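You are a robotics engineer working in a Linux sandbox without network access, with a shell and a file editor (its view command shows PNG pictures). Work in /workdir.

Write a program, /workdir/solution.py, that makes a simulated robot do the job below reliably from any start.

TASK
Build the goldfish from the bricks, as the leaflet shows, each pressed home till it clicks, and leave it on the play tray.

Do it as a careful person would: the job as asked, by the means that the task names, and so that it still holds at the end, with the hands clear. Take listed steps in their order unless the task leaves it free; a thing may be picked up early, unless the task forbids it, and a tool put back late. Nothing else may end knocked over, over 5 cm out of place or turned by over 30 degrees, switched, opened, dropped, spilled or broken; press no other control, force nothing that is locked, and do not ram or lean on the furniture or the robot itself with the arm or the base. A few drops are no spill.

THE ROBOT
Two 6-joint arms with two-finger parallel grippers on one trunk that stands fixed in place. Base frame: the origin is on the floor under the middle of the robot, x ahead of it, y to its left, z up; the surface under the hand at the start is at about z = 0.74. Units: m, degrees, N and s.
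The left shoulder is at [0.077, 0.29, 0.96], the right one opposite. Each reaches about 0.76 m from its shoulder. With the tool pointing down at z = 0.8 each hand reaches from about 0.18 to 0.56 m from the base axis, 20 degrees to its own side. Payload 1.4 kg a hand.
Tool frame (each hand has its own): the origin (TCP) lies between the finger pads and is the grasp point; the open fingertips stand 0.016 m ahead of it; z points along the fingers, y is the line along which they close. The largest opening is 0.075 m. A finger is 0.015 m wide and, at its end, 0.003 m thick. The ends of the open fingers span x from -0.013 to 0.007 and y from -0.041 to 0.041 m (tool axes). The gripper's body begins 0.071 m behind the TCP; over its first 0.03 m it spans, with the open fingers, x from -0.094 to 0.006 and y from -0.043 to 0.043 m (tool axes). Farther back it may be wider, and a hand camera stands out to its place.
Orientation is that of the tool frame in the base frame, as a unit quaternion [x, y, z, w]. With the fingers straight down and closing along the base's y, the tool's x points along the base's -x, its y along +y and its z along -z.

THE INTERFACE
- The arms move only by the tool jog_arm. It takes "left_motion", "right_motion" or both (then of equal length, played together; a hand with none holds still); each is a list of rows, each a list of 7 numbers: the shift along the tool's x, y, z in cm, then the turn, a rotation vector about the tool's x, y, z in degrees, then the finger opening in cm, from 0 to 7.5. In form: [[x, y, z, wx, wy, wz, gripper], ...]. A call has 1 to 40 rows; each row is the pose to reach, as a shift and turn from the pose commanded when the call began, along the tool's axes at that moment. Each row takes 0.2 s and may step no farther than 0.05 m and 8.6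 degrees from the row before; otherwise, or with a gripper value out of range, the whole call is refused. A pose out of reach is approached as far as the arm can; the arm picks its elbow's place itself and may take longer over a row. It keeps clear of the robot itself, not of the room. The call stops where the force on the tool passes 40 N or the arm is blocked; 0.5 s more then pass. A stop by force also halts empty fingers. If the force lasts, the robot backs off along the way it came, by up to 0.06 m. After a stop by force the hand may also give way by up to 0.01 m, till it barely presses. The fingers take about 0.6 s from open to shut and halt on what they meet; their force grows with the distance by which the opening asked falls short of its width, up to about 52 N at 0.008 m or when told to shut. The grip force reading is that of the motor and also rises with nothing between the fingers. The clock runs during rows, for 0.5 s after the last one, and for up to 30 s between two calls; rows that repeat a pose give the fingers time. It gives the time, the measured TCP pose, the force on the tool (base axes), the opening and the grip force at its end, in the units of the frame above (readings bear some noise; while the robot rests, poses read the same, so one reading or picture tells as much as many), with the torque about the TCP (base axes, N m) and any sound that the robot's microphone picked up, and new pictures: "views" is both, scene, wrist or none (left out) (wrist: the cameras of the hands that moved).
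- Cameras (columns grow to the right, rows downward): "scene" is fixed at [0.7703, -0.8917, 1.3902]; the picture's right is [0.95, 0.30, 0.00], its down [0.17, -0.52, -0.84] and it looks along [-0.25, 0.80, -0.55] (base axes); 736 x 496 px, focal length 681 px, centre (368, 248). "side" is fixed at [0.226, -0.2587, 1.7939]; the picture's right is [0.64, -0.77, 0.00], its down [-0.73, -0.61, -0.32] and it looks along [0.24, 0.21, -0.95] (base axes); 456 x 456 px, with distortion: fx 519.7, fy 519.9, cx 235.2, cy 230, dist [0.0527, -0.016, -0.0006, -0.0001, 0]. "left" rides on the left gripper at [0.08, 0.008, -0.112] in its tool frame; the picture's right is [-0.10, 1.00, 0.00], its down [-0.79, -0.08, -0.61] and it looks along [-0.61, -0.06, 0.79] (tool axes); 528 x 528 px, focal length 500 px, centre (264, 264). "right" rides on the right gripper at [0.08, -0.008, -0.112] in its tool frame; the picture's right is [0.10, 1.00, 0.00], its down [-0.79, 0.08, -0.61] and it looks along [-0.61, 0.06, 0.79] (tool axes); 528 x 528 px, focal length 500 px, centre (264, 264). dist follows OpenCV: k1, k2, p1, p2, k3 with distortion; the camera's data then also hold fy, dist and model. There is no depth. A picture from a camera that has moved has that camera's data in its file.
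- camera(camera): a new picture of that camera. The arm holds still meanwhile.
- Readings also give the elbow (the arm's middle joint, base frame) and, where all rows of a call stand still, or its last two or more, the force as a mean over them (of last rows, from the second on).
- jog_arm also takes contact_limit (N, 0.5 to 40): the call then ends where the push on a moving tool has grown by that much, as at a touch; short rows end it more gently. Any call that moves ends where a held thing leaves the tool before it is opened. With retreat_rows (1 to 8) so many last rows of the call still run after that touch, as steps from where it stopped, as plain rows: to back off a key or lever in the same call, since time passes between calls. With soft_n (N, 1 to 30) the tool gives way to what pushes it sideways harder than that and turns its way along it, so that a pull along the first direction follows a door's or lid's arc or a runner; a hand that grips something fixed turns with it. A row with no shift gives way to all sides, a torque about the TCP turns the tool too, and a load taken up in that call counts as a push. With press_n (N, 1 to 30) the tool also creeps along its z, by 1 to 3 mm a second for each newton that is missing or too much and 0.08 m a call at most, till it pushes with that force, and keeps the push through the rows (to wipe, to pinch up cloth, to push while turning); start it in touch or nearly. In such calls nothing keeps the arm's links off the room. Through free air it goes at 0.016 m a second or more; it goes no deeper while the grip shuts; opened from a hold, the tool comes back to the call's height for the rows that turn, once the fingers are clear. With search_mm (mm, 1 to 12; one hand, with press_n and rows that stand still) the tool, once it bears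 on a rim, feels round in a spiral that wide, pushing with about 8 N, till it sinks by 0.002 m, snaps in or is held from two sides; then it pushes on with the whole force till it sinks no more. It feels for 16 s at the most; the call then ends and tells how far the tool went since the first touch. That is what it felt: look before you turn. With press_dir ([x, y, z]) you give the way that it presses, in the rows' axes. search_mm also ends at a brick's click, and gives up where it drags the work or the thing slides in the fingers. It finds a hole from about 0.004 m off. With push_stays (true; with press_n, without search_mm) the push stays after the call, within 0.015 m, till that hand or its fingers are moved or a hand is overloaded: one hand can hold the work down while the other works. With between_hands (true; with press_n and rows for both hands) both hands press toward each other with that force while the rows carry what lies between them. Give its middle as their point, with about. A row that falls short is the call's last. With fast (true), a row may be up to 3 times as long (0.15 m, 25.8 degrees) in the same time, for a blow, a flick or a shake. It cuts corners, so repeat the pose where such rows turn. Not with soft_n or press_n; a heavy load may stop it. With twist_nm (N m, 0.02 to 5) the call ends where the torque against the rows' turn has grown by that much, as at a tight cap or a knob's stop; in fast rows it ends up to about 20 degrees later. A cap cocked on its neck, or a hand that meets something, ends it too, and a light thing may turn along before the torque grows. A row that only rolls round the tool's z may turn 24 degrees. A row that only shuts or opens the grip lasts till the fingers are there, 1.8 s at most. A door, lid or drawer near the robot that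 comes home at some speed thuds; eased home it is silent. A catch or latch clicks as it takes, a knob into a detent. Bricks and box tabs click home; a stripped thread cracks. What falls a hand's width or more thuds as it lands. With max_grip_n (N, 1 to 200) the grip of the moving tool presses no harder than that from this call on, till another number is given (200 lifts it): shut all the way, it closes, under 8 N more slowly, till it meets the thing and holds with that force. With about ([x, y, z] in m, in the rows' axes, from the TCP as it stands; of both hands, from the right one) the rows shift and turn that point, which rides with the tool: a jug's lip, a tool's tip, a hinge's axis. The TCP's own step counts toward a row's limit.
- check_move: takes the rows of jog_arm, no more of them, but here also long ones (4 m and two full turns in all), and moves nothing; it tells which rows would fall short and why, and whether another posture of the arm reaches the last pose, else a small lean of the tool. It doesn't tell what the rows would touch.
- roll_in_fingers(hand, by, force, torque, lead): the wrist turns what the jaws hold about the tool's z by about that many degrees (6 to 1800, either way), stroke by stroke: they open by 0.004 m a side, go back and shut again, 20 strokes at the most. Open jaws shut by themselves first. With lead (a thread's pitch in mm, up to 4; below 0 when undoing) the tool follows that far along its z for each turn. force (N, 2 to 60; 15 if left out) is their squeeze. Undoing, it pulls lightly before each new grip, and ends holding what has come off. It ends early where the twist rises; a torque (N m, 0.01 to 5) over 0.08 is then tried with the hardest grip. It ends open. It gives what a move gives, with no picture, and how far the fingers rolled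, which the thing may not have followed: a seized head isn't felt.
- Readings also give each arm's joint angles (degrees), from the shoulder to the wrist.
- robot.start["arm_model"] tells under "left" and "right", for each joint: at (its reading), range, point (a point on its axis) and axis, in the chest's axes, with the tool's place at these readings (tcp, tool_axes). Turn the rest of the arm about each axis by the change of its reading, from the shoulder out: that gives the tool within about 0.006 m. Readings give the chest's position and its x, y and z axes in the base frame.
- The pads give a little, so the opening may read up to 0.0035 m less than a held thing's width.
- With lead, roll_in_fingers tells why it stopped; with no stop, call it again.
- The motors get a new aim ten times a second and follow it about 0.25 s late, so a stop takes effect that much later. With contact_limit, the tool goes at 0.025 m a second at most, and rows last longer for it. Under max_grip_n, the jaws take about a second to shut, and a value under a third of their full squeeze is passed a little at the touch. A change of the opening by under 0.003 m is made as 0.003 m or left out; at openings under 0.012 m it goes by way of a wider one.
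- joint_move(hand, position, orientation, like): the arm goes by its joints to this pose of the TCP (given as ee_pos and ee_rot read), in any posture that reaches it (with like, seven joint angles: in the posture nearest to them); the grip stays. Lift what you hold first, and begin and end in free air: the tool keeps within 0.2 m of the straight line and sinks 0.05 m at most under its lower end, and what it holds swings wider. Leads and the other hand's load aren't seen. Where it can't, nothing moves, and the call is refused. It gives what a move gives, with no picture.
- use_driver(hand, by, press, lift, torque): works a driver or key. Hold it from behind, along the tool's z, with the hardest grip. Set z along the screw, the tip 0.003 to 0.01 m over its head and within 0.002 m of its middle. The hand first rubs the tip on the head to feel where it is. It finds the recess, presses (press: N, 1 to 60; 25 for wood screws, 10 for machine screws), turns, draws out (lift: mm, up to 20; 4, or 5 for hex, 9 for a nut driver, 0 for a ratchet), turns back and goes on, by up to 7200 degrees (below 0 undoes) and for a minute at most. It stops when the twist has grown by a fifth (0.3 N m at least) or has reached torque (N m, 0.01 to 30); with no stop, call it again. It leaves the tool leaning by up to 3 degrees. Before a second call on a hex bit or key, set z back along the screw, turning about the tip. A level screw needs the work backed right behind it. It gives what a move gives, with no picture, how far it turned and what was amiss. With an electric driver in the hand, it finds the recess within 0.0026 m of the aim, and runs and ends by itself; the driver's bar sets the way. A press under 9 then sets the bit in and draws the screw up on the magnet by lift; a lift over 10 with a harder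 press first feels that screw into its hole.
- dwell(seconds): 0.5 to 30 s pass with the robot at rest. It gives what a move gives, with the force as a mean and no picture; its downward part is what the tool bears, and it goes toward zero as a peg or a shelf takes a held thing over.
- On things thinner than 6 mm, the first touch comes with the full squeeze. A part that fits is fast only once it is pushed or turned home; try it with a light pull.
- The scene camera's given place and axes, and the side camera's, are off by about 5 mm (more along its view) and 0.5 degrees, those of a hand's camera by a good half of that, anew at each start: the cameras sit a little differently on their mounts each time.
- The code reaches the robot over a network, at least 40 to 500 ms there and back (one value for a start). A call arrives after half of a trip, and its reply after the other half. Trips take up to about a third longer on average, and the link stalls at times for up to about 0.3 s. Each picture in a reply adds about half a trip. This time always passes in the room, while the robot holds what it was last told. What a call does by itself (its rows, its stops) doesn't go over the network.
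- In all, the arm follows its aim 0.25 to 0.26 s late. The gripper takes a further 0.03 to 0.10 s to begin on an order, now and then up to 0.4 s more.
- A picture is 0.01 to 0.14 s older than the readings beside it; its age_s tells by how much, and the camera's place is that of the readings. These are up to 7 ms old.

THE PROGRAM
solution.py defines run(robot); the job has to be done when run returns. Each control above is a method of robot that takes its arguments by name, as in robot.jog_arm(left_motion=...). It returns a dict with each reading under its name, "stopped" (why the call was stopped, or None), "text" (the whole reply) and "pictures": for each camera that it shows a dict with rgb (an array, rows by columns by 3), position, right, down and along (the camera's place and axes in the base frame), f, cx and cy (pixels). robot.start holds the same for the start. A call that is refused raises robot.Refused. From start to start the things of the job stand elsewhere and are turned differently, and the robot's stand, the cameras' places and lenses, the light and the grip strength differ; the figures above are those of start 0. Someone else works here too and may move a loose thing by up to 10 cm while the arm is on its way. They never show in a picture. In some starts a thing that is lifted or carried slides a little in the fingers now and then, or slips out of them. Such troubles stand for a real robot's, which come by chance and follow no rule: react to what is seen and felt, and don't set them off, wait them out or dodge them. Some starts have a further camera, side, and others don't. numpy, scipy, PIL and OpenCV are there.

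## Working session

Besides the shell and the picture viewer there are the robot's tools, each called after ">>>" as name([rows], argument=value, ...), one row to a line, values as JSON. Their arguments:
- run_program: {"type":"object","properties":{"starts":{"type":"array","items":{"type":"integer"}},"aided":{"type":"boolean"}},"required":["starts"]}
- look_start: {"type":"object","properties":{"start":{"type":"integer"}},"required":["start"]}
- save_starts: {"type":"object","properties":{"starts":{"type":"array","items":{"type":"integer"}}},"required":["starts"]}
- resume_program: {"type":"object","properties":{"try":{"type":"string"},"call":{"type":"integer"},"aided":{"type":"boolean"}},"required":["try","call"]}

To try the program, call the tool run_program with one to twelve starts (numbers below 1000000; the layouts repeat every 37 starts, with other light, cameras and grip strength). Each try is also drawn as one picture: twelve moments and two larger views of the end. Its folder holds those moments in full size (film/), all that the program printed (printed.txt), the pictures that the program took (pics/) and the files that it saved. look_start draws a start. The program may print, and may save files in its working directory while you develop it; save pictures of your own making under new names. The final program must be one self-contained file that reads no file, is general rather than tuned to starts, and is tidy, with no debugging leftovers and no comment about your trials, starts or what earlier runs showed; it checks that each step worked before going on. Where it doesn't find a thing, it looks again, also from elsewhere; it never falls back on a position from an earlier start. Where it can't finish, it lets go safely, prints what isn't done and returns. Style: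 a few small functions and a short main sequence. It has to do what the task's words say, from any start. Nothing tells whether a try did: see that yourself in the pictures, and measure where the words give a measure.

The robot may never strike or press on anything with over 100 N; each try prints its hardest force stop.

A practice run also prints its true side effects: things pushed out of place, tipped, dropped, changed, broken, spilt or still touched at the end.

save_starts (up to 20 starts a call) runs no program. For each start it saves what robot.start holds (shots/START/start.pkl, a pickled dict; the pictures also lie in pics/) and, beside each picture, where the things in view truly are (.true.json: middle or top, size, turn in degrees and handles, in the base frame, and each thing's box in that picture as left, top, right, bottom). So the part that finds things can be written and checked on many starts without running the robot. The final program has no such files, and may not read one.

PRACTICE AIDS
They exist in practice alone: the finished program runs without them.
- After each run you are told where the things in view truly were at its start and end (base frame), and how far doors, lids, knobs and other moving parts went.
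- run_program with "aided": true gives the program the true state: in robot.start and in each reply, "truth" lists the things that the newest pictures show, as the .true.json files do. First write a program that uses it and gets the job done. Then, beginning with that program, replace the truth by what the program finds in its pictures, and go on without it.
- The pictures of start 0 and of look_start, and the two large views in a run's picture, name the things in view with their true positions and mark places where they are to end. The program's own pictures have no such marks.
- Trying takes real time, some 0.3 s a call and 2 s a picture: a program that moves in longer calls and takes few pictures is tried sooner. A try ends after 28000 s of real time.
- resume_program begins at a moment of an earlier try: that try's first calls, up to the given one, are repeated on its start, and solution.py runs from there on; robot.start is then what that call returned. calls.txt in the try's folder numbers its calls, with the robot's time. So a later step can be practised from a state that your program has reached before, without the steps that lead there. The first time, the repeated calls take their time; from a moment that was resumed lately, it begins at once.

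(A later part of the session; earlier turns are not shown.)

```bash
cd /workdir && cat build.sh && ./build.sh && python dev/lint.py | grep -v "unused local"; wc -l src/*.py solution.py; ls; ls dev | head -150
```

```text
#!/bin/sh
# usage: build.sh [extra dev files]   -> solution.py ; dev/solution.py is the plain build for offline tests
cd /workdir; cat src/a_geom.py src/b_vision.py src/b2_find.py src/c_arm.py $(ls src/[d-z]*.py 2>/dev/null) > dev/solution.py; cat dev/solution.py "$@" > solution.py
unused attrs {'__init__'}
unknown attrs {'default_rng', 'Refused', 'jog_arm', 'reduceat', 'camera', 'joint_move', 'uniform', 'start'}
   207 src/a_geom.py
   234 src/b2_find.py
   175 src/b_vision.py
   227 src/c_arm.py
   305 src/d_plan.py
    76 src/e_scene.py
   193 src/f_job.py
   191 src/g_handle.py
   255 src/h_seat.py
   112 src/z_main.py
  1975 solution.py
  3950 total
build.sh
dev
pics
runs
shots
solution.py
src
start0
arm0.py
c_arm_old.py
common.py
drop.py
e1.py
e10.py
e11.py
e12.py
e13.out
e13.py
e14.py
e15.py
e16.py
e17.py
e18.py
e19.py
e2.pkl
e2.py
e20.py
e21.py
e22.py
e23.py
e24.py
e25.py
e26.py
e3.py
e30.py
e31.py
e32.py
e33.py
e34.py
e35.py
e36.py
e37.py
e4.py
e40.py
e41.py
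e42.py
e43.py
e44.py
e45.py
e46.py
e47.py
e48.py
e49.py
e5.py
e50.py
e51.py
e52.py
e53.py
e53b.py
e54.py
e55.py
e56.py
e57.py
e58.py
e59.py
e6.py
e60.py
e61.py
e62.py
e63.py
e7.py
e70.py
e71.py
e72.py
e73.py
e74.py
e75.py
e76.py
e77.py
e78.py
e8.py
e80.py
e81.py
e82.py
e83.py
e84.py
e9.py
ed.py
kin.py
leaf.pkl
lg.py
lint.py
m1.py
m10.py
m2.py
m3.py
m4.py
m5.py
m6.py
m7.py
m8.py
m9.pkl
m9.py
m_0.png
m_1.png
m_2.png
mkset.py
mounts.pkl
o0
o1
p1.py
p2.py
p20.py
p21.py
p22.py
p23.py
p24.py
p25.py
p26.py
p27.py
p28.py
resume.py
s1.log
s2.log
short.py
show.py
solution.py
solution_019_full.py
src_015
src_016
src_017
src_018
src_019
stray_577.pkl
stray_578.pkl
stray_580.pkl
stray_581.pkl
stray_582.pkl
stray_583.pkl
stray_584.pkl
stray_585.pkl
stray_lab.pkl
sumr.py
tap.py
tr.sh
trace.py
ts.sh
up_a.pkl
up_b.pkl
v.png
v0.png
v1.png
v2.png
views.pkl
vis0.py
x0.py
x1.py
x10.py
```

```bash
cd /workdir && cat src/a_geom.py src/b_vision.py
```

```text
"""Builds the brick goldfish on the blue base plate with two soft arms and their hand cameras."""
from contextlib import suppress
from functools import cache
from itertools import permutations, product

import cv2
import numpy as np
from numpy.linalg import inv, norm
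from scipy.spatial.transform import Rotation

# ---------------------------------------------------------------- frames

UP = np.array([0.0, 0.0, 1.0])


def frame(rot=np.eye(3), pos=(0, 0, 0)):
    pose = np.eye(4)
    pose[:3, :3], pose[:3, 3] = rot, pos
    return pose


def turn(axes, degrees):
    return Rotation.from_euler(axes, degrees, degrees=True).as_matrix()


def flat(x, y, z, yaw=0.0):
    return frame(turn('z', yaw), (x, y, z))


def twist(step):
    return frame(Rotation.from_rotvec(step[3:]).as_matrix(), step[:3])


def untwist(pose):
    return np.r_[pose[:3, 3], Rotation.from_matrix(pose[:3, :3]).as_rotvec()]


def apply(pose, points):
    return points @ pose[:3, :3].T + pose[:3, 3]


def raised(pose, height):
    return flat(0, 0, height) @ pose


def yaw_of(pose):
    return np.degrees(np.arctan2(pose[1, 0], pose[0, 0]))


def lean_of(pose):
    return np.degrees(np.arccos(np.clip(pose[2, 2], -1, 1)))


def unit(vector):
    return vector / norm(vector)


def wrap(angle, period=360.0):
    return (angle + period / 2) % period - period / 2


def segment(a, b, step=0.002):
    """Points on a straight edge, each with the edge's direction."""
    a, b = np.array(a, float), np.array(b, float)
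    count = max(int(norm(b - a) / step), 1)
    along = (np.arange(count)[:, None] + 0.5) / count
    return np.hstack([a + along * (b - a), np.tile((b - a) / norm(b - a), (count, 1))])


def circle(x, y, z, radius, count):
    a = (np.arange(count) + 0.5) * 2 * np.pi / count
    return np.stack([x + radius * np.cos(a), y + radius * np.sin(a), z + 0 * a,
                     -np.sin(a), np.cos(a), 0 * a], 1)


# ---------------------------------------------------------------- bricks

PITCH, PLATE, SEAM, FACETED = 0.016, 0.0064, 0.00025, 0.983
STUD_HEIGHT, STUD_RADIUS, STUD_BORE = 0.004, 0.00468, 0.00288
WALL, TUBE_RADII = 0.0028, (0.0048, 0.0065)
TRAY_TOP, TRAY_HALF = 0.744, np.array([0.317, 0.137])


class Shape:
    """A kind of brick. Origin: the middle of its underside; a slope runs down toward +x."""

    def __init__(self, colour, length, width, plates, form='box'):
        self.colour, self.form = colour, form
        self.name = f"{colour} {width}x{length} " + {'box': '', 'round': 'round ', 'slope': 'sloped '}[form] \
            + ('plate' if plates == 1 else 'brick')
        a, b, h = length * PITCH / 2 - SEAM, width * PITCH / 2 - SEAM, plates * PLATE
        a, b = (FACETED * a, FACETED * b) if form == 'round' else (a, b)
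        self.height, self.extent = h, np.array([a, b, (h + STUD_HEIGHT) / 2])
        self.middle = self.extent * UP
        self.period = 360 if form == 'slope' else 180 if length > width else 90 if length > 1 else 30
        self.studs = np.array([((i - (length - 1) / 2) * PITCH, (j - (width - 1) / 2) * PITCH)
                               for i in range(1 if form == 'slope' else length) for j in range(width)])
        self.cylinders = np.array([(x, y, STUD_RADIUS, h, h + STUD_HEIGHT) for x, y in self.studs]
                                  + [(0, 0, a, 0, h)] * (form == 'round'))
        edges, planes = [], []
        if form == 'round':
            edges += [circle(0, 0, z, a, 24 * length) for z in (0, h)]
            self.corners = np.vstack(edges)[::3, :3]
        else:
            front = [(a, PLATE), (PITCH - SEAM - a, h)] if form == 'slope' else [(a, h)]
            profile = [(-a, 0), (a, 0), *front, (-a, h)]
            planes += [(0, 1, 0, b), (0, -1, 0, b)]
            for (x0, z0), (x1, z1) in zip(profile, profile[1:] + profile[:1]):
                edges += [segment((x0, y, z0), (x1, y, z1)) for y in (-b, b)]
                edges.append(segment((x0, -b, z0), (x0, b, z0)))
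                normal = np.array([z1 - z0, 0, x0 - x1]) / np.hypot(z1 - z0, x0 - x1)
                planes.append((*normal, normal @ (x0, 0, z0)))
            self.corners = np.array([(x, y, z) for x, z in profile for y in (-b, b)])
        for x, y in self.studs:
            edges += [circle(x, y, h + STUD_HEIGHT, STUD_RADIUS, 16), circle(x, y, h, STUD_RADIUS, 16),
                      circle(x, y, h + STUD_HEIGHT, STUD_BORE, 16)]
        self.edges, self.planes = np.vstack(edges), np.array(planes)
        tubes = [circle((i - length / 2) * PITCH, (j - width / 2) * PITCH, 0, radius, 16)
                 for i, j, radius in product(range(1, length), range(1, width), TUBE_RADII) if form != 'round']
        self.hollow = np.vstack([self.edges[self.edges[:, 2] == 0] * (1 - WALL / a, 1 - WALL / b, 1, 1, 1, 1), *tubes])

    def outline(self, eye):
        """The fixed edges, and the flanks of the round parts as they show from `eye`."""
        x, y, radius, low, high = self.cylinders.T
        bearing = np.arctan2(eye[1] - y, eye[0] - x)
        spread = np.arccos(np.minimum(radius / np.hypot(eye[0] - x, eye[1] - y), 1))
        edges = [self.edges] + [self.hollow] * int(eye[2] < 0)
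        for a in (bearing - spread, bearing + spread):
            for share in (np.arange(8) + 0.5) / 8:
                keep = (high - low > 0.005) | (int(share * 8) % 4 == 2)
                edges.append(np.stack([x + radius * np.cos(a), y + radius * np.sin(a),
                                       low + share * (high - low), 0 * a, 0 * a, 1 + 0 * a], 1)[keep])
        return np.vstack(edges)

    def hides(self, points, eye, grow):
        """Which of the points this brick, grown by `grow`, covers as seen from `eye`."""
        ray, (x, y, radius, low, high) = eye - points + 1e-9, self.cylinders.T
        dx, dy = points[:, :1] - x, points[:, 1:2] - y
        a, b = ray[:, :1] ** 2 + ray[:, 1:2] ** 2, dx * ray[:, :1] + dy * ray[:, 1:2]
        root = np.sqrt(np.maximum(b * b - a * (dx * dx + dy * dy - (radius + grow) ** 2), 0))
        below, above = (low - grow - points[:, 2:]) / ray[:, 2:], (high + grow - points[:, 2:]) / ray[:, 2:]
        enter = np.maximum((-b - root) / a, np.minimum(below, above)).clip(0)
        leave = np.minimum((-b + root) / a, np.maximum(below, above)).clip(None, 1)
        hidden = (enter < leave).any(1)
        if len(self.planes):
            rate = ray @ self.planes[:, :3].T
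            cross = (self.planes[:, 3] + grow - points @ self.planes[:, :3].T) / rate
            hidden |= np.where(rate < 0, cross, 0).max(1).clip(0) < np.where(rate > 0, cross, 1).min(1).clip(None, 1)
        return hidden

    def touches(self, points, grow):
        """Whether any of the points lies in this brick, grown by `grow`."""
        points = points[(np.abs(points - self.middle) < self.extent + grow).all(1)]
        if not len(points):
            return False
        x, y, radius, low, high = self.cylinders.T
        inside = (np.hypot(points[:, :1] - x, points[:, 1:2] - y) < radius + grow) \
            & (points[:, 2:] > low - grow) & (points[:, 2:] < high + grow)
        return inside.any() or (len(self.planes) > 0
                                and (points @ self.planes[:, :3].T < self.planes[:, 3] + grow).all(1).any())


def squared(pose):
    """The pose without its lean, if that is slight."""
    return flat(*pose[:3, 3], yaw_of(pose)) if lean_of(pose) < 5 else pose


def on_table(pose):
    return flat(*pose[:2, 3], TRAY_TOP, yaw_of(pose))


def spins(shape, pose):
    """All poses in which the brick looks the same."""
    return np.array([pose @ flat(0, 0, 0, yaw) for yaw in range(0, 360, shape.period)])


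BASE = Shape('blue', 10, 6, 1)
ORANGE_SLOPE = Shape('orange', 2, 2, 3, 'slope')
EYE = Shape('black', 1, 1, 3, 'round')


def seat(column, level, yaw=0.0, row=3.0):
    """A place on the base plate: the brick's middle in studs from the corner, its underside in plates."""
    return flat((column - 5) * PITCH, (row - 3) * PITCH, (level + 1) * PLATE, yaw)


LEAFLET = [
    (Shape('green', 2, 2, 3, 'round'), seat(2, 0)),
    (Shape('light blue', 3, 2, 3), seat(5.5, 0)),
    (Shape('green', 2, 2, 1, 'round'), seat(2, 3)),
    (Shape('white', 4, 2, 1), seat(5, 3)),
    (Shape('orange', 4, 2, 3), seat(3, 4)),
    (Shape('orange', 3, 2, 3), seat(6.5, 4)),
    (Shape('yellow', 4, 2, 1), seat(5, 7, 90)),
    (Shape('orange', 4, 2, 1), seat(2, 7)),
    (Shape('orange', 3, 2, 1), seat(7.5, 7)),
    (ORANGE_SLOPE, seat(3, 8, 180)),
    (Shape('orange', 2, 2, 3), seat(5, 8)),
    (Shape('red', 2, 2, 3, 'slope'), seat(1, 8)),
    (Shape('white', 2, 1, 3), seat(6.5, 8, 90)),
    (EYE, seat(7.5, 8, row=2.5)),
    (EYE, seat(7.5, 8, row=3.5)),
    (Shape('red', 3, 2, 3, 'slope'), seat(4.5, 11, 180)),
    (ORANGE_SLOPE, seat(7, 11)),
]


# ---------------------------------------------------------------- fitting outlines to pictures

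# A finger's rim in tool axes, y counted outward from its inner face: up the flared side, over the tip, down its back.
FINGER = np.array([(-28.5, 0.5, -10), (-6.6, 0.1, 15.9), (4.8, 0.1, 16), (5.5, 2.6, 16),
                   (5.7, 7.45, -11.4), (6.2, 14.7, -30)]) / 1000
FINGER_ROOT = np.array([(6.5, 30, -56), (-67, 30, -56), (-67, 0, -56), (6.5, 0, -56)]) / 1000
GRIPPER_ROW = 400
LOOSE, HELD, LYING = [0.01] * 3 + [0.1] * 3, [0.003] * 3 + [0.04] * 3, [0.01, 0.01, 0.005, 0.03, 0.03, 0.15]
ACROSS_SIGHT = [0.003, 0.003, 0.00002, 0.0005, 0.0005, 0.04]
DEPTHS = (0.96, 1, 1.04)


def merit_of(hit):
    return hit[1]


def finger(points, opening, side):
    return (points + (0, opening / 2, 0)) * (1, side, 1)


def camera_pose(picture):
    axes = np.stack([picture['right'], picture['down'], picture['along']], 1)
    return frame(Rotation.from_matrix(axes).as_matrix(), picture['position'])


def sample(image, pixels):
    pixels = pixels.astype(np.float32)
    return cv2.remap(image, pixels[..., 0], pixels[..., 1], cv2.INTER_LINEAR)


class View:
    """A picture with its camera's pose, its colour gradients and the part of it that isn't covered."""

    def __init__(self, picture, pose=None):
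        self.rgb, self.focal = np.ascontiguousarray(picture['rgb']), picture['f']
        self.centre = np.array([picture['cx'], picture['cy']]) - 0.5
        self.pose = camera_pose(picture) if pose is None else pose
        light = cv2.GaussianBlur(np.log(self.rgb.astype(np.float32) + 20), (0, 0), 0.9)
        self.gx, self.gy = cv2.Sobel(light, -1, 1, 0, scale=1 / 8), cv2.Sobel(light, -1, 0, 1, scale=1 / 8)
        self.free = np.zeros(self.rgb.shape[:2], np.uint8)
        self.free[4:-4, 4:-4] = 1
        self.slants = None

    def pixels(self, points):
        """Where points given in the camera's axes show."""
        return points[..., :2] / np.maximum(points[..., 2:], 0.01) * self.focal + self.centre

    def show(self, points):
        return self.pixels(apply(inv(self.pose), points))

    def ray(self, pixel):
        return self.pose[:3, :3] @ np.r_[(pixel - self.centre) / self.focal, 1]

    def grounded(self, pose):
        """The pose moved along the line of sight till it lies flat on the tray."""
        ray = (pose - self.pose)[:3, 3]
        return on_table(frame(pos=ray * (TRAY_TOP - pose[2, 3]) / ray[2]) @ pose)

    def cover_hand(self, mount, opening):
        self.free[GRIPPER_ROW:] = 0
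        for side in (1, -1):
            for piece in (FINGER[:5], np.r_[FINGER[[0, 4, 5]], FINGER_ROOT]):
                corners = self.pixels(apply(inv(mount), finger(piece, opening, side)))
                hull = cv2.convexHull(np.round(corners).astype(np.int32))
                cv2.fillConvexPoly(self.free, hull, 0)
                cv2.polylines(self.free, [hull], True, 0, 7)

    def edge_maps(self):
        """For eight directions, how clearly an edge facing that way runs through each pixel."""
        if self.slants is None:
            maps = []
            for angle in np.arange(8, dtype=np.float32) * np.float32(np.pi / 8):
                c, s = np.cos(angle), np.sin(angle)
                clear = (norm(self.gx * c + self.gy * s, axis=2) - norm(self.gx * s - self.gy * c, axis=2)).clip(0)
                maps.append(np.where(self.free, cv2.GaussianBlur(clear / (clear + 0.03), (0, 0), 1.2), 0.1))
            self.slants = np.array(maps, np.float32)
        return self.slants


def visible_edges(view, parts, pose, others=()):
    """Edge points of the parts, in the axes of `pose`, that neither they nor the others hide."""
    eye, edges = apply(inv(pose), view.pose[:3, 3]), []
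    for shape, place in parts:
        own = shape.outline(apply(inv(place), eye))
        edges.append(np.hstack([apply(place, own[:, :3]), own[:, 3:] @ place[:3, :3].T]))
    edges = np.vstack(edges)
    edges = edges[sample(view.free, view.show(apply(pose, edges[:, :3]))[None])[0] > 0]
    screens = [(shape, inv(place), -0.0002) for shape, place in parts]
    for shape, into, grow in screens + [(shape, inv(place) @ pose, 0.001) for shape, place in others]:
        edges = edges[~shape.hides(apply(into, edges[:, :3]), apply(into, eye), grow)]
    return edges


def project(view, edges, pose):
    into = inv(view.pose) @ pose
    points = apply(into, edges[:, :3])
    pixels = view.pixels(points)
    along = view.pixels(points + 1e-4 * edges[:, 3:] @ into[:3, :3].T) - pixels
    return points, pixels, along[:, ::-1] * (1, -1) / (norm(along, axis=1)[:, None] + 1e-12)


def nearest_edges(view, pixels, normals, spread):
    """How far along each normal the picture has a like edge, and how well that one agrees."""
    offsets = np.arange(-np.ceil(2.5 * spread) - 1, np.ceil(2.5 * spread) + 1.01, 0.5)
    spots = pixels[:, None] + offsets[:, None] * normals[:, None]
    gx, gy = sample(view.gx, spots), sample(view.gy, spots)
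    nx, ny = normals.astype(np.float32).T[:, :, None, None]
    across, along = norm(gx * nx + gy * ny, axis=2), norm(gx * ny - gy * nx, axis=2)
    clear = (across - along).clip(0)[:, 1:-1]
    peak = (across[:, 1:-1] >= across[:, :-2]) & (across[:, 1:-1] > across[:, 2:])
    merit = peak * clear / (clear + 0.05) * np.exp(-0.5 * (offsets[1:-1] / spread) ** 2)
    rows, best = np.arange(len(pixels)), merit.argmax(1)
    a, b, c = (across[rows, best + k] for k in range(3))
    return offsets[best + 1] + 0.25 * np.clip((a - c) / (a - 2 * b + c - 1e-9), -1, 1), merit[rows, best]


def snap(view, edges_at, pose, doubt, prior=None, spreads=(3, 3, 2, 2, 1.5, 1.5, 1, 1, 1, 1)):
    """Pulls a pose onto the picture's edges. `doubt`: how far it may be from the prior (m, rad; own axes)."""
    prior, stiffness = pose if prior is None else prior, np.diag(np.asarray(doubt, float) ** -2)
    for count, spread in enumerate(spreads):
        if count % 4 == 0:
            edges = edges_at(pose)
        if len(edges) < 20:
            return pose, 0.0
        points, pixels, normals = project(view, edges, pose)
        shift, weight = nearest_edges(view, pixels, normals, spread)
        pull = np.c_[normals, -(normals * points[:, :2]).sum(1) / points[:, 2]] * view.focal / points[:, 2:]
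        pull = pull @ view.pose[:3, :3].T @ pose[:3, :3]
        rates = np.c_[pull, np.cross(edges[:, :3], pull)]
        pose = pose @ twist(np.linalg.solve((rates.T * weight) @ rates + stiffness,
                                            (rates.T * weight) @ shift - stiffness @ untwist(inv(prior) @ pose)))
    return pose, float(weight.mean())


def slide(view, edges, pose, reach):
    """The pose shifted across the picture by up to `reach` pixels to where its edges agree best."""
    if len(edges) < 20:
        return pose, 0.0
    points, pixels, normals = project(view, edges[::len(edges) // 700 + 1], pose)
    maps = np.pad(view.edge_maps(), ((0, 0), (reach, reach), (reach, reach)), constant_values=0.1)
    slants = np.round(np.arctan2(normals[:, 1], normals[:, 0]) / np.pi * 8).astype(int) % 8
    size, total = 2 * reach + 1, 0
    for (x, y), slant in zip(np.round(pixels).astype(int).clip(0, np.array(view.free.shape[::-1]) - 1), slants):
        total = total + maps[slant, y:y + size, x:x + size]
    y, x = np.unravel_index(total.argmax(), total.shape)
    shift = view.pose[:3, :2] @ (x - reach, y - reach) * points[:, 2].mean() / view.focal
    return frame(pos=shift) @ pose, float(total[y, x]) / len(pixels)


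def fit(view, parts, pose, doubt, others=(), reach=0, yaws=(0,), depths=(1,)):
    """The pose of a group of bricks near the given one, and how well the picture agrees (0 to 1)."""
    def edges_at(place):
        return visible_edges(view, parts, place, others)

    start = pose
    if reach:
        eye = view.pose[:3, 3]
        guesses = [frame(pos=(pose[:3, 3] - eye) * (depth - 1)) @ pose @ flat(0, 0, 0, yaw)
                   for yaw in yaws for depth in depths]
        start = max((slide(view, edges_at(guess), guess, reach) for guess in guesses), key=merit_of)[0]
    return snap(view, edges_at, start, doubt, prior=pose)


def alone(shape):
    return [(shape, np.eye(4))]


def calibrate(view, tool, opening):
    """The camera's true place on the hand, from where the fingers show in its picture."""
    rims = [finger(FINGER, opening, side) for side in (1, -1)]
    edges = np.vstack([segment(a, b, 0.001) for rim in rims for a, b in zip(rim, rim[1:])])
    guesses = [frame(pos=view.pose[:3, 2] * depth) @ tool for depth in np.arange(-3, 4) * 0.003]
    start = max((slide(view, edges, guess, 30) for guess in guesses), key=merit_of)[0]
    seen, merit = snap(view, lambda _: edges, start, [0.003] * 3 + [0.004] * 3, prior=tool)
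    return inv(seen) @ view.pose, merit
```

```bash
cd /workdir && cat src/b2_find.py src/c_arm.py
```

```text
# ---------------------------------------------------------------- finding things

# Range of hue and least saturation, with the tray taken as neutral grey.
HUES = {'red': (-15, 12, 0.4), 'orange': (12, 32, 0.48), 'yellow': (32, 55, 0.58), 'green': (95, 165, 0.25),
        'light blue': (175, 212, 0.2), 'blue': (212, 245, 0.3)}
PATCHY = ('white', 'black')  # Shade or glare makes parts of these look like the tray.
TRAY_CORNERS = np.array([(1, 1, 0), (-1, 1, 0), (-1, -1, 0), (1, -1, 0)]) * (*TRAY_HALF, 0)
HOPS = [flat(i * PITCH, j * PITCH, 0) for i, j in product((0, -1, 1), repeat=2)]


class Brick:
    """A loose brick, with how surely it was recognised."""

    def __init__(self, shape, pose, score=1.0):
        self.shape, self.pose, self.score = shape, pose, score

    def astray(self):
        return lean_of(self.pose) > 10 or self.pose[2, 3] > TRAY_TOP + 0.006


def from_above(view):
    """The picture as a camera straight over the table would show things that lie on it."""
    size, height, focal = np.array([400, 240]), 10.0, 2500.0
    pose = frame(np.array([[0, 1, 0], [1, 0, 0], [0, 0, -1]]), (0.5, 0, TRAY_TOP + height))
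    corners = apply(flat(0.5, 0, TRAY_TOP), TRAY_CORNERS)
    wanted = apply(inv(pose), corners)[:, :2] / height * focal + size / 2 - 0.5
    warp = cv2.getPerspectiveTransform(np.float32(view.show(corners)), np.float32(wanted))
    rgb = cv2.warpPerspective(cv2.GaussianBlur(view.rgb, (0, 0), 0.7), warp, size, borderMode=cv2.BORDER_REPLICATE)
    above = View({'rgb': rgb, 'f': focal, 'cx': size[0] / 2, 'cy': size[1] / 2}, pose)
    above.free = cv2.warpPerspective(view.free, warp, size)
    return above


def find_tray(view):
    """The tray's pose, its y axis pointing away from the robot, and how clearly its rim shows."""
    above = from_above(view)
    rim = np.vstack([segment(a, b, 0.008) for a, b in zip(TRAY_CORNERS, np.roll(TRAY_CORNERS, 1, 0))])
    hits = (slide(above, rim, flat(0.5, 0, TRAY_TOP, yaw), 80) for yaw in np.arange(-150, -30, 1.0))
    return max(hits, key=merit_of)


def silhouette(view, points, grow=0):
    mask, hull = np.zeros_like(view.free), cv2.convexHull(np.round(view.show(points)).astype(np.int32))
    cv2.fillConvexPoly(mask, hull, 1)
    return cv2.polylines(mask, [hull], True, 1, 2 * grow + 1)


def colour_masks(view, tray):
    """For each brick colour, the pixels that have it."""
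    rgb = cv2.GaussianBlur(view.rgb, (0, 0), 1)
    grid = np.mgrid[-0.9:0.9:60j, -0.85:0.85:25j, 0:1].reshape(3, -1).T * (*TRAY_HALF, 0)
    spots = view.show(apply(tray, grid))[None]
    shades = sample(rgb, spots)[sample(view.free, spots) > 0] + 1.0
    shades = shades[shades.max(1) < 1.6 * shades.min(1)]
    grey = np.median(shades, 0) if len(shades) > 10 else np.array([155, 143, 131])
    hue, saturation, value = cv2.split(cv2.cvtColor((rgb / grey).astype(np.float32), cv2.COLOR_RGB2HSV))
    hue = (hue + 60) % 360 - 60
    masks = {name: (low < hue) & (hue <= high) & (saturation > least) for name, (low, high, least) in HUES.items()}
    neutral = ((saturation < 0.2) & (view.free > 0)).astype(np.float32)
    window = (int(30 / max(view.pose[2, 3] - TRAY_TOP, 0.1)),) * 2
    around = cv2.blur(value * neutral, window) / (cv2.blur(neutral, window) + 1e-6)
    masks['white'] = (saturation < 0.17) & (value > 1.17 * around)
    masks['black'] = (saturation < 0.4) & (value < 0.58 * around)
    masks = {name: cv2.morphologyEx(np.uint8(mask) & view.free, cv2.MORPH_OPEN, np.ones((3, 3)))
             for name, mask in masks.items()}
    return {name: cv2.morphologyEx(mask, cv2.MORPH_CLOSE, np.ones((7, 7) if name in PATCHY else (3, 3)))
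            for name, mask in masks.items()}


def overlays(view, blob, shape, rotations, floor=TRAY_TOP, veiled=0):
    """For each rotation, the brick's pose on the floor that covers the blob best, and the share of it explained."""
    left, top, width, height = cv2.boundingRect(blob)
    eye, pad = view.pose[:3, 3], max(width, height, 100) // 2
    field = np.where(blob, 1, (veiled - 1.0) * (0.1 if shape.colour in PATCHY else 1)) * view.free
    field = np.pad(np.float32(field), pad)[top:top + height + 2 * pad, left:left + width + 2 * pad]

    def under(pixel, rotation):
        ray, level = view.ray(pixel), floor + np.abs(rotation[2]) @ shape.extent
        return frame(rotation, eye + ray * (level - eye[2]) / min(ray[2], -0.05) - rotation @ shape.middle)

    middle = np.array([left + width / 2, top + height / 2])
    for rotation in rotations:
        corners = view.show(apply(under(middle, rotation), shape.corners))
        size = np.ceil(np.ptp(corners, axis=0)[::-1]).astype(int) + 1
        if (size <= field.shape).all():
            stamp = np.zeros(size, np.float32)
            cv2.fillConvexPoly(stamp, cv2.convexHull(np.round(corners - corners.min(0)).astype(np.int32)), 1)
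            _, best, _, spot = cv2.minMaxLoc(cv2.matchTemplate(field, stamp, cv2.TM_CCORR))
            yield best / blob.sum(), under(middle + spot + (left - pad, top - pad) - corners.min(0), rotation)


def accounted(view, blob, shape, pose):
    """The share of the picture's edges, where the brick covers the blob, that are the brick's."""
    edges, off = visible_edges(view, alone(shape), pose), np.ones_like(blob)
    ends = [view.show(apply(pose, edges[:, :3] + along * edges[:, 3:])) for along in (-0.0011, 0.0011)]
    cv2.polylines(off, list(np.round(np.stack(ends, 1)).astype(np.int32)), False, 0)
    patch = cv2.dilate(blob & silhouette(view, apply(pose, shape.edges[:, :3]), 3), np.ones((5, 5))) > 0
    strength = view.edge_maps()[:, patch].max(0) ** 2
    return strength @ np.exp(-cv2.distanceTransform(off, cv2.DIST_L2, 3)[patch] ** 2 / 8) / (strength.sum() + 1e-6)


def explain(view, blob, guesses, thorough=False):
    """The likeliest brick, or None, given guesses of how much of a blob a shape explains at a pose."""
    guesses = sorted((guess for guess in guesses if guess[0] > 0.15), key=lambda guess: -guess[0])
    bricks, (tried, fitted) = [], (600, 20) if thorough else (48, 6)
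    guesses = [(*slide(view, visible_edges(view, alone(shape), pose), pose, 16 if shape.colour in PATCHY else 6),
                share, shape) for share, pose, shape in guesses[:tried] if share > guesses[0][0] - 0.3]
    for pose, _, share, shape in sorted(guesses, key=lambda guess: -guess[1] * (guess[2] + 0.5))[:fitted]:
        pose, merit = fit(view, alone(shape), pose, LOOSE if thorough else [0.004] * 3 + [0.015, 0.015, 0.1])
        bricks.append(Brick(shape, pose, merit and merit * (share + 0.5) * accounted(view, blob, shape, pose) / 0.8))
    return max(bricks, key=lambda brick: brick.score, default=None)


def upright(shape):
    return [turn('z', yaw) for yaw in np.arange(0, shape.period, {EYE: 360, BASE: 3}.get(shape, 7.5))]


@cache
def tumbled(shape):
    """Rotations, about 15 degrees apart, for all the ways in which a brick may have come to lie."""
    found = []
    for lean in range(0, 181, 15):
        count = 1 if shape is EYE else max(round(shape.period / 90 * np.ceil(5.9 * np.sin(np.radians(lean % 180)))), 1)
        found += [(yaw, lean, spin * shape.period / count) for yaw in range(0, 360, 12) for spin in range(count)]
    return turn('ZYZ', found)


def blobs_of(view, mask):
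    """The patches of a mask that show whole."""
    for contour in cv2.findContours(mask, cv2.RETR_EXTERNAL, cv2.CHAIN_APPROX_SIMPLE)[0]:
        blob = cv2.drawContours(np.zeros_like(mask), [contour], 0, 1, -1)
        if blob.sum() > 60 and (cv2.dilate(blob, np.ones((9, 9))) > view.free).sum() <= 25:
            yield blob


def detect(view, mask, shapes):
    """The bricks of these shapes that a colour's mask shows upright on the table."""
    bricks, blobs = [], list(blobs_of(view, mask))
    while blobs and shapes:
        blob = blobs.pop()
        guesses = [(*guess, shape) for shape in shapes for guess in overlays(view, blob, shape, upright(shape))]
        brick = explain(view, blob, guesses)
        if brick and brick.score > 0.52:
            bricks.append(brick)
            rest = np.uint8(blob > silhouette(view, apply(brick.pose, brick.shape.corners), 4))
            if 0.25 < rest.sum() / blob.sum() < 0.85:
                blobs += blobs_of(view, rest)
    return bricks


def detect_stray(view, mask, shape, things):
    """What a colour's mask shows of a brick that lies any way round, on the table or on the known things."""
    veiled, eye = np.zeros_like(mask), view.pose[:3, 3]
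    for other, pose in things:
        outline = silhouette(view, apply(pose, other.edges[:, :3]), 3) * (other is not BASE)
        alike = other.colour == shape.colour or (mask & outline).sum() > 0.5 * (view.free & outline).sum()
        veiled, mask = veiled | outline, mask & (1 - outline * alike)
    for blob in blobs_of(view, cv2.morphologyEx(mask, cv2.MORPH_OPEN, np.ones((5, 5)))):
        ray = view.ray(cv2.findNonZero(blob).mean((0, 1)))
        way = [eye + ray * (level - eye[2]) / min(ray[2], -0.05) for level in TRAY_TOP + np.arange(0.12, 0.02, -0.018)]
        floors = [point[2] - shape.extent[2] for point in way if not clear_of(things, point[None], 0.018)]
        guesses = [(*guess, shape) for floor in [TRAY_TOP] + floors
                   for guess in overlays(view, blob, shape, tumbled(shape), floor, veiled)]
        brick = explain(view, blob, guesses, thorough=True)
        if brick and brick.score > 0.58:
            yield brick


def likeness(view, masks, parts, pose, others=(), fuss=1):
    """The share of the picture that has the colour which the parts give it, less `fuss` times the share that hasn't."""
    votes, neutral = np.zeros(view.free.shape, np.int8), 1 - np.max([masks[colour] for colour in HUES], axis=0)
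    masks = {**masks, **dict.fromkeys(PATCHY, neutral), 'light blue': masks['light blue'] | masks['blue']}
    for shape, place in parts:
        covered = silhouette(view, apply(pose @ place, shape.corners)) > 0
        np.copyto(votes, masks[shape.colour].view(np.int8) * (1 + fuss) - fuss, where=covered)
    for shape, place in others:
        votes[silhouette(view, apply(place, shape.edges[:, :3])) > 0] = 0
    return (votes * view.free).mean()


def fit_brick(view, shape, pose, doubt, others, **search):
    """Like `fit`, for one brick that may lie well off the pose. Its edges fit fairly well a stud beside it, too."""
    hit = fit(view, alone(shape), pose, doubt, others, **search)
    beside = [fit(view, alone(shape), hit[0] @ hop, doubt, others, 8) for hop in HOPS[1:] if shape is not EYE]
    return max([hit, *beside], key=merit_of)


def fit_model(view, masks, parts, guess, others=(), trust=0.7):
    """Like `fit`, for the base plate with its bricks. Edges fit about as well a stud farther on, so colours decide."""
    pose, merit = fit(view, parts, guess, LOOSE, others, 30, (-3, 0, 3))
    for _ in range(6):
        hop = max(HOPS, key=lambda hop: likeness(view, masks, parts, pose @ hop, others)
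                  - trust * norm((pose @ hop - guess)[:2, 3]))
        if hop is HOPS[0]:
            break
        hit = fit(view, parts, pose @ hop, LOOSE, others, 6)
        if hit[1] < 0.97 * merit:
            break
        pose, merit = hit
    return pose, merit


def cast_about(view, parts, guess, others):
    """The pose of the model that fits best within about a stud and some degrees of the guess."""
    edges, thirds = visible_edges(view, parts, guess, others), np.array([-1, 0, 1]) * PITCH / 3
    starts = [slide(view, edges, guess @ flat(*change), 24)
              for change in product(thirds, thirds, (-0.004, 0, 0.004), (-2, 0, 2))]
    hits = [fit(view, parts, start, LOOSE, others, 6) for start, _ in sorted(starts, key=merit_of)[-5:]]
    return max(hits, key=merit_of)[0]


def blue_places(view, masks, tray):
    """The poses at which the base plate would best cover the blue that shows on the tray."""
    blue = masks['blue'] & silhouette(view, apply(tray, TRAY_CORNERS * (1.2, 1.4, 1)))
    count, labels = cv2.connectedComponents(cv2.dilate(blue, np.ones((15, 15))))
    sizes = np.bincount(labels[blue > 0], minlength=count)
    if sizes.max() < 300:
        return []
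    points = cv2.findNonZero(blue & (sizes[labels] > 0.2 * sizes.max()))
    blob = cv2.fillConvexPoly(np.zeros_like(blue), cv2.convexHull(points), 1)
    return [pose for _, pose in sorted(overlays(view, blob, BASE, upright(BASE)), key=lambda guess: -guess[0])[:2]]


def find_model(view, tray, parts, last, others=()):
    """Like `fit_model`, but the model may stand anywhere on the tray, facing roughly as it last did."""
    masks = colour_masks(view, tray)
    guesses = [max(spins(BASE, place), key=lambda pose: pose[:3, 0] @ last[:3, 0])
               for place in blue_places(view, masks, tray)]
    hits = [fit_model(view, masks, parts, guess, others, trust=0) for guess in guesses]
    near = fit_model(view, masks, parts, cast_about(view, parts, last, others), others, trust=0.2)
    return max([near, *hits],
               key=lambda hit: (hit[1] + 0.04 * (hit is near)) * likeness(view, masks, parts, hit[0], others))


# ---------------------------------------------------------------- the arms

HANDS = ('left', 'right')
ROOT = {'left': np.array([0.06, 0.3, 0.96]), 'right': np.array([0.06, -0.3, 0.96])}
UPPER_ARM, FOREARM, WRIST, HAND = 0.264, 0.2522, 0.0741, 0.1662
FINGER_SET, SHOULDER_SET, ELBOW_SET, FINGERTIP = 0.044, 0.02, np.radians(13.76), 0.016
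# Joints, in degrees: bearing, shoulder, elbow, wrist pitch, wrist side, roll.
LOWEST, HIGHEST = np.array([-140, -60, 20, -87, -87, -117]), np.array([140, 117, 170, 87, 87, 117])
RESERVE = np.array([10, 10, 17, 6, 15, 12])
STIFFNESS = np.array([80, 75, 75, 10, 10, 10])
LAG = np.array([0.28, 0.65, 0.5, 0.45, 0.6, 0.35])
RUN_UP = np.array([0, 2.2, 0, 2.0, 2.4, 2.0])
WIDEST = 0.075


class Trouble(Exception):
    """A step didn't work out."""


class Stopped(Trouble):
    """The robot ended a move by itself."""


def forward(hand, joints):
    bearing, shoulder, elbow, pitch, side, roll = np.radians(joints)
    out = np.array([np.cos(bearing), np.sin(bearing), 0])

    def link(angle):
        return np.sin(angle) * out + np.cos(angle) * UP

    total = shoulder + elbow + pitch
    z = np.cos(side) * link(total) + np.sin(side) * np.array([-out[1], out[0], 0])
    x = np.cos(roll) * link(total + np.pi / 2) + np.sin(roll) * np.cross(z, link(total + np.pi / 2))
    wrist = ROOT[hand] + SHOULDER_SET * out + UPPER_ARM * link(shoulder) \
        + FOREARM * link(shoulder + elbow - ELBOW_SET) + WRIST * link(total)
    return frame(np.stack([x, np.cross(z, x), z], 1), wrist + HAND * z + FINGER_SET * x)


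def inverse(hand, poses):
    """Joints for one or many tool poses; beyond reach, those of the stretched arm."""
    x, z = poses[..., :3, 0], poses[..., :3, 2]
    wrist = poses[..., :3, 3] - FINGER_SET * x - HAND * z - ROOT[hand]
    bearing = np.arctan2(wrist[..., 1], wrist[..., 0])
    c, s = np.cos(bearing), np.sin(bearing)
    (x_out, x_side, x_up), (z_out, z_side, z_up), (out, _, up) = (
        (v[..., 0] * c + v[..., 1] * s, v[..., 1] * c - v[..., 0] * s, v[..., 2]) for v in (x, z, wrist))
    total, side = np.arctan2(z_out, z_up) % (2 * np.pi), np.arcsin(np.clip(z_side, -1, 1))
    out, up = out - SHOULDER_SET - WRIST * np.sin(total), up - WRIST * np.cos(total)
    length = np.clip(np.hypot(out, up), 0.05, UPPER_ARM + FOREARM - 0.0012)
    elbow = np.arccos((length ** 2 - UPPER_ARM ** 2 - FOREARM ** 2) / (2 * UPPER_ARM * FOREARM)) + ELBOW_SET
    shoulder = np.arctan2(out, up) - np.arccos((UPPER_ARM ** 2 + length ** 2 - FOREARM ** 2) / (2 * UPPER_ARM * length))
    roll = np.arctan2(x_side / np.cos(side), x_out * np.cos(total) - x_up * np.sin(total))
    return np.degrees(np.stack([bearing, shoulder, elbow, total - shoulder - elbow, side, roll], -1))


def leeway(hand, poses):
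    """How far the joints keep from their limits, as a share of what they should keep in reserve."""
    joints = inverse(hand, poses)
    return (np.minimum(joints - LOWEST, HIGHEST - joints) / RESERVE).min(-1)


def jacobian(hand, joints, point):
    """How a point that rides with the tool shifts, and how the tool turns, for each radian of each joint."""
    here, columns = inv(forward(hand, joints)), []
    for step in np.eye(6) * 0.01:
        change = forward(hand, joints + step) @ here
        columns.append(np.r_[apply(change, point) - point, untwist(change)[3:]] / np.radians(0.01))
    return np.array(columns).T


def pointing(yaw, tilt):
    """Fingers down, the camera looking toward `yaw`, then tilted so that they point that way too."""
    return turn('ZY', [yaw, -tilt]) @ np.diag([-1.0, 1.0, -1.0])


def between(hand, start, end, stride):
    """Even steps in the joints, none of which shifts the tool by much more than `stride`."""
    step = untwist(inv(forward(hand, start)) @ forward(hand, end))
    count = int(max(norm(step[:3]), norm(step[3:]) / 3, np.abs(end - start).max() / 200) / stride) + 1
    return [start + (end - start) * k / count for k in range(1, count + 1)]


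class Arm:
    """One arm. Its poses are the readings, put right by what its camera has shown against the base plate."""

    def __init__(self, robot, hand):
        self.robot, self.hand, self.reply = robot, hand, robot.start
        self.error, self.offset, self.mount = np.eye(3), np.zeros(3), np.eye(4)
        self.command, self.adrift, self.lags = self.joints(), False, np.array([LAG, LAG])
        self.opening, self.load, self.clicks = WIDEST, None, 0

    def value(self, name):
        return self.reply[f'{self.hand}_{name}']

    def width(self):
        return self.value('grip_width')

    def reading(self):
        return frame(Rotation.from_quat(self.value('ee_rot')).as_matrix(), self.value('ee_pos'))

    def joints(self):
        return inverse(self.hand, self.reading())

    def swing(self, poses):
        x, y = poses[..., :2, 3].reshape(-1, 2).mean(0) - ROOT[self.hand][:2]
        return np.array([(x, -y, 0), (y, x, 0), (0, 0, np.hypot(x, y))]) / np.hypot(x, y)

    def tool(self, joints=None):
        pose = frame(pos=self.offset) @ (self.reading() if joints is None else forward(self.hand, joints))
        return frame(self.swing(pose) @ self.error @ self.swing(pose).T @ pose[:3, :3], pose[:3, 3])

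    def as_read(self, poses):
        """What the readings would be with the tool at one or many poses."""
        read, swing = poses.copy(), self.swing(poses)
        read[..., :3, :3] = swing @ self.error.T @ swing.T @ poses[..., :3, :3]
        read[..., :3, 3] -= self.offset
        return read

    def joints_for(self, pose):
        return inverse(self.hand, self.as_read(pose)).clip(LOWEST, HIGHEST)

    def level(self, pose, yaw=None):
        """Learns from the base plate, which lies flat on the tray but was seen at `pose`; returns where it is then."""
        seen, swing = inv(self.tool()) @ pose, self.swing(self.tool())
        fix = turn('z', yaw_of(pose) if yaw is None else yaw) @ pose[:3, :3].T
        self.error = swing.T @ fix @ swing @ self.error
        self.offset[2] += TRAY_TOP - (self.tool() @ seen)[2, 3]
        return self.tool() @ seen

    def carried(self):
        return [(self.load.shape, self.tool() @ self.load.pose)] if self.load else []

    def view(self):
        picture = (self.reply.get('pictures') or {}).get(self.hand) \
            or self.robot.camera(camera=self.hand)['pictures'][self.hand]
        view = View(picture, self.tool() @ self.mount)
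        view.cover_hand(self.mount, self.width())
        return view

    def reset(self):
        """In free air: makes the commanded pose, from which all rows count, a known one."""
        self.command, self.adrift = self.joints().clip(LOWEST + 1, HIGHEST - 1), False
        pose = forward(self.hand, self.command)
        self.reply = self.robot.joint_move(hand=self.hand, position=pose[:3, 3].tolist(),
                                           orientation=Rotation.from_matrix(pose[:3, :3]).as_quat().tolist())

    def play(self, path, opening=None, look=False):
        """Commands the joint positions one after another, in as many rows and calls as they need."""
        self.opening = self.opening if opening is None else float(np.clip(opening, 0, WIDEST))
        path = np.clip([self.command, *path], LOWEST, HIGHEST)
        path = [joints for start, end in zip(path, path[1:]) for joints in between(self.hand, start, end, 0.04)]
        while path:
            batch, path, back = path[:40], path[40:], inv(forward(self.hand, self.command))
            steps = [untwist(back @ forward(self.hand, joints)) for joints in batch]
            rows = [np.r_[step[:3] * 100, np.degrees(step[3:]), self.opening * 100].tolist() for step in steps]
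            options = {'views': 'wrist'} if look and not path else {}
            self.reply = self.robot.jog_arm(**{f'{self.hand}_motion': rows}, **options)
            self.command = batch[-1]
            heard = ' '.join(line for line in self.reply['text'].splitlines() if line.startswith('heard'))
            self.clicks += heard.count('click') - heard.count('pop')
            if self.reply['stopped'] or 'out of reach' in self.reply['text']:
                self.command, self.adrift = self.joints(), True
                raise Stopped(f"the {self.hand} arm was stopped: {self.reply['stopped'] or 'out of reach'}")

    def glide(self, path, opening=None, look=False, stride=0.032):
        """Moves through the joint positions, leading each joint by as much as its friction holds it back."""
        at, lead, rows, commands = self.joints(), np.zeros(6), [], []
        for start, end in zip([at, *path], path):
            steps = [start, *between(self.hand, start, end, stride)]
            rows += [*steps[1:-1], 0.35 * steps[-2] + 0.65 * end, end]
        for joints in rows + rows[-1:]:
            moving = np.abs(joints - at) > 0.15
            lead, at = np.where(moving, LAG * np.sign(joints - at), lead), np.where(moving, joints, at)
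            commands.append(joints + lead)
        self.play(commands, opening, look)

    def move(self, *poses, opening=None, look=False):
        self.glide([self.joints_for(pose) for pose in poses], opening, look, stride=0.014)

    def grip(self, opening):
        """Works the fingers once the arm bears on nothing; returns how wide they stand then."""
        if np.abs(self.command - self.joints()).max() > 2:
            self.relax()
        with suppress(Stopped):
            self.play([self.joints()] * 4, opening)
        return self.width()

    def axes(self):
        """As rows: outward in the plane of the arm, across that plane, and up."""
        return turn('z', self.joints()[0]).T

    def rates(self, point):
        """How a point shifts (m) and the tool turns (degrees) in these axes, for each degree of each joint."""
        shift, spin = np.split(jacobian(self.hand, self.joints(), point - self.offset), 2)
        return np.vstack([np.radians(self.axes() @ shift), self.axes() @ spin])

    def nudge(self, turns, sides):
        """Turns joints by less than they stick: each backs off to the given side and comes in with a run-up."""
        sides, goal, which = sides * (turns != 0), self.joints() + turns, (np.int8(sides > 0), range(6))
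        self.play([goal + sides * (share * RUN_UP - self.lags[which]) for share in (1, 0.7, 0.3, 0, 0)], look=True)
        short = np.clip(sides * (self.joints() - goal), -0.3, 0.3)
        self.lags[which] = np.clip(self.lags[which] + 0.3 * short, 0.4 * LAG, 1.6 * LAG)

    def bear(self, point, shift, force):
        """Shifts a point within the plane of the arm and then pushes there; both are given as (outward, up)."""
        rates, turns = self.rates(point), np.zeros(6)
        turns[1:4] = np.linalg.solve(rates[[0, 2, 4], 1:4], [*shift, 0])
        there = self.joints() + turns
        push = np.degrees(np.degrees(force @ rates[[0, 2]]) / STIFFNESS)
        if shift[1]:
            there += LAG * np.clip(turns / 0.3, -1, 1)
            path = [*np.linspace(self.command, there, 4)[1:], there + push / 2]
        else:
            path = np.linspace(self.command, there + push, 5)[1:-1]
        self.play([*path, there + push, there + push], look=True)

    def press(self, pose, point, force):
        """Holds the tool to a pose while it pushes straight down at a point."""
        goal = self.joints_for(pose) - np.degrees(np.degrees(force * self.rates(point)[2]) / STIFFNESS)
        with suppress(Stopped):
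            self.play([*np.linspace(self.command, goal, 5)[1:], goal], look=True)

    def relax(self):
        with suppress(Stopped):
            self.play(np.linspace(self.command, self.joints(), 3)[1:])
```

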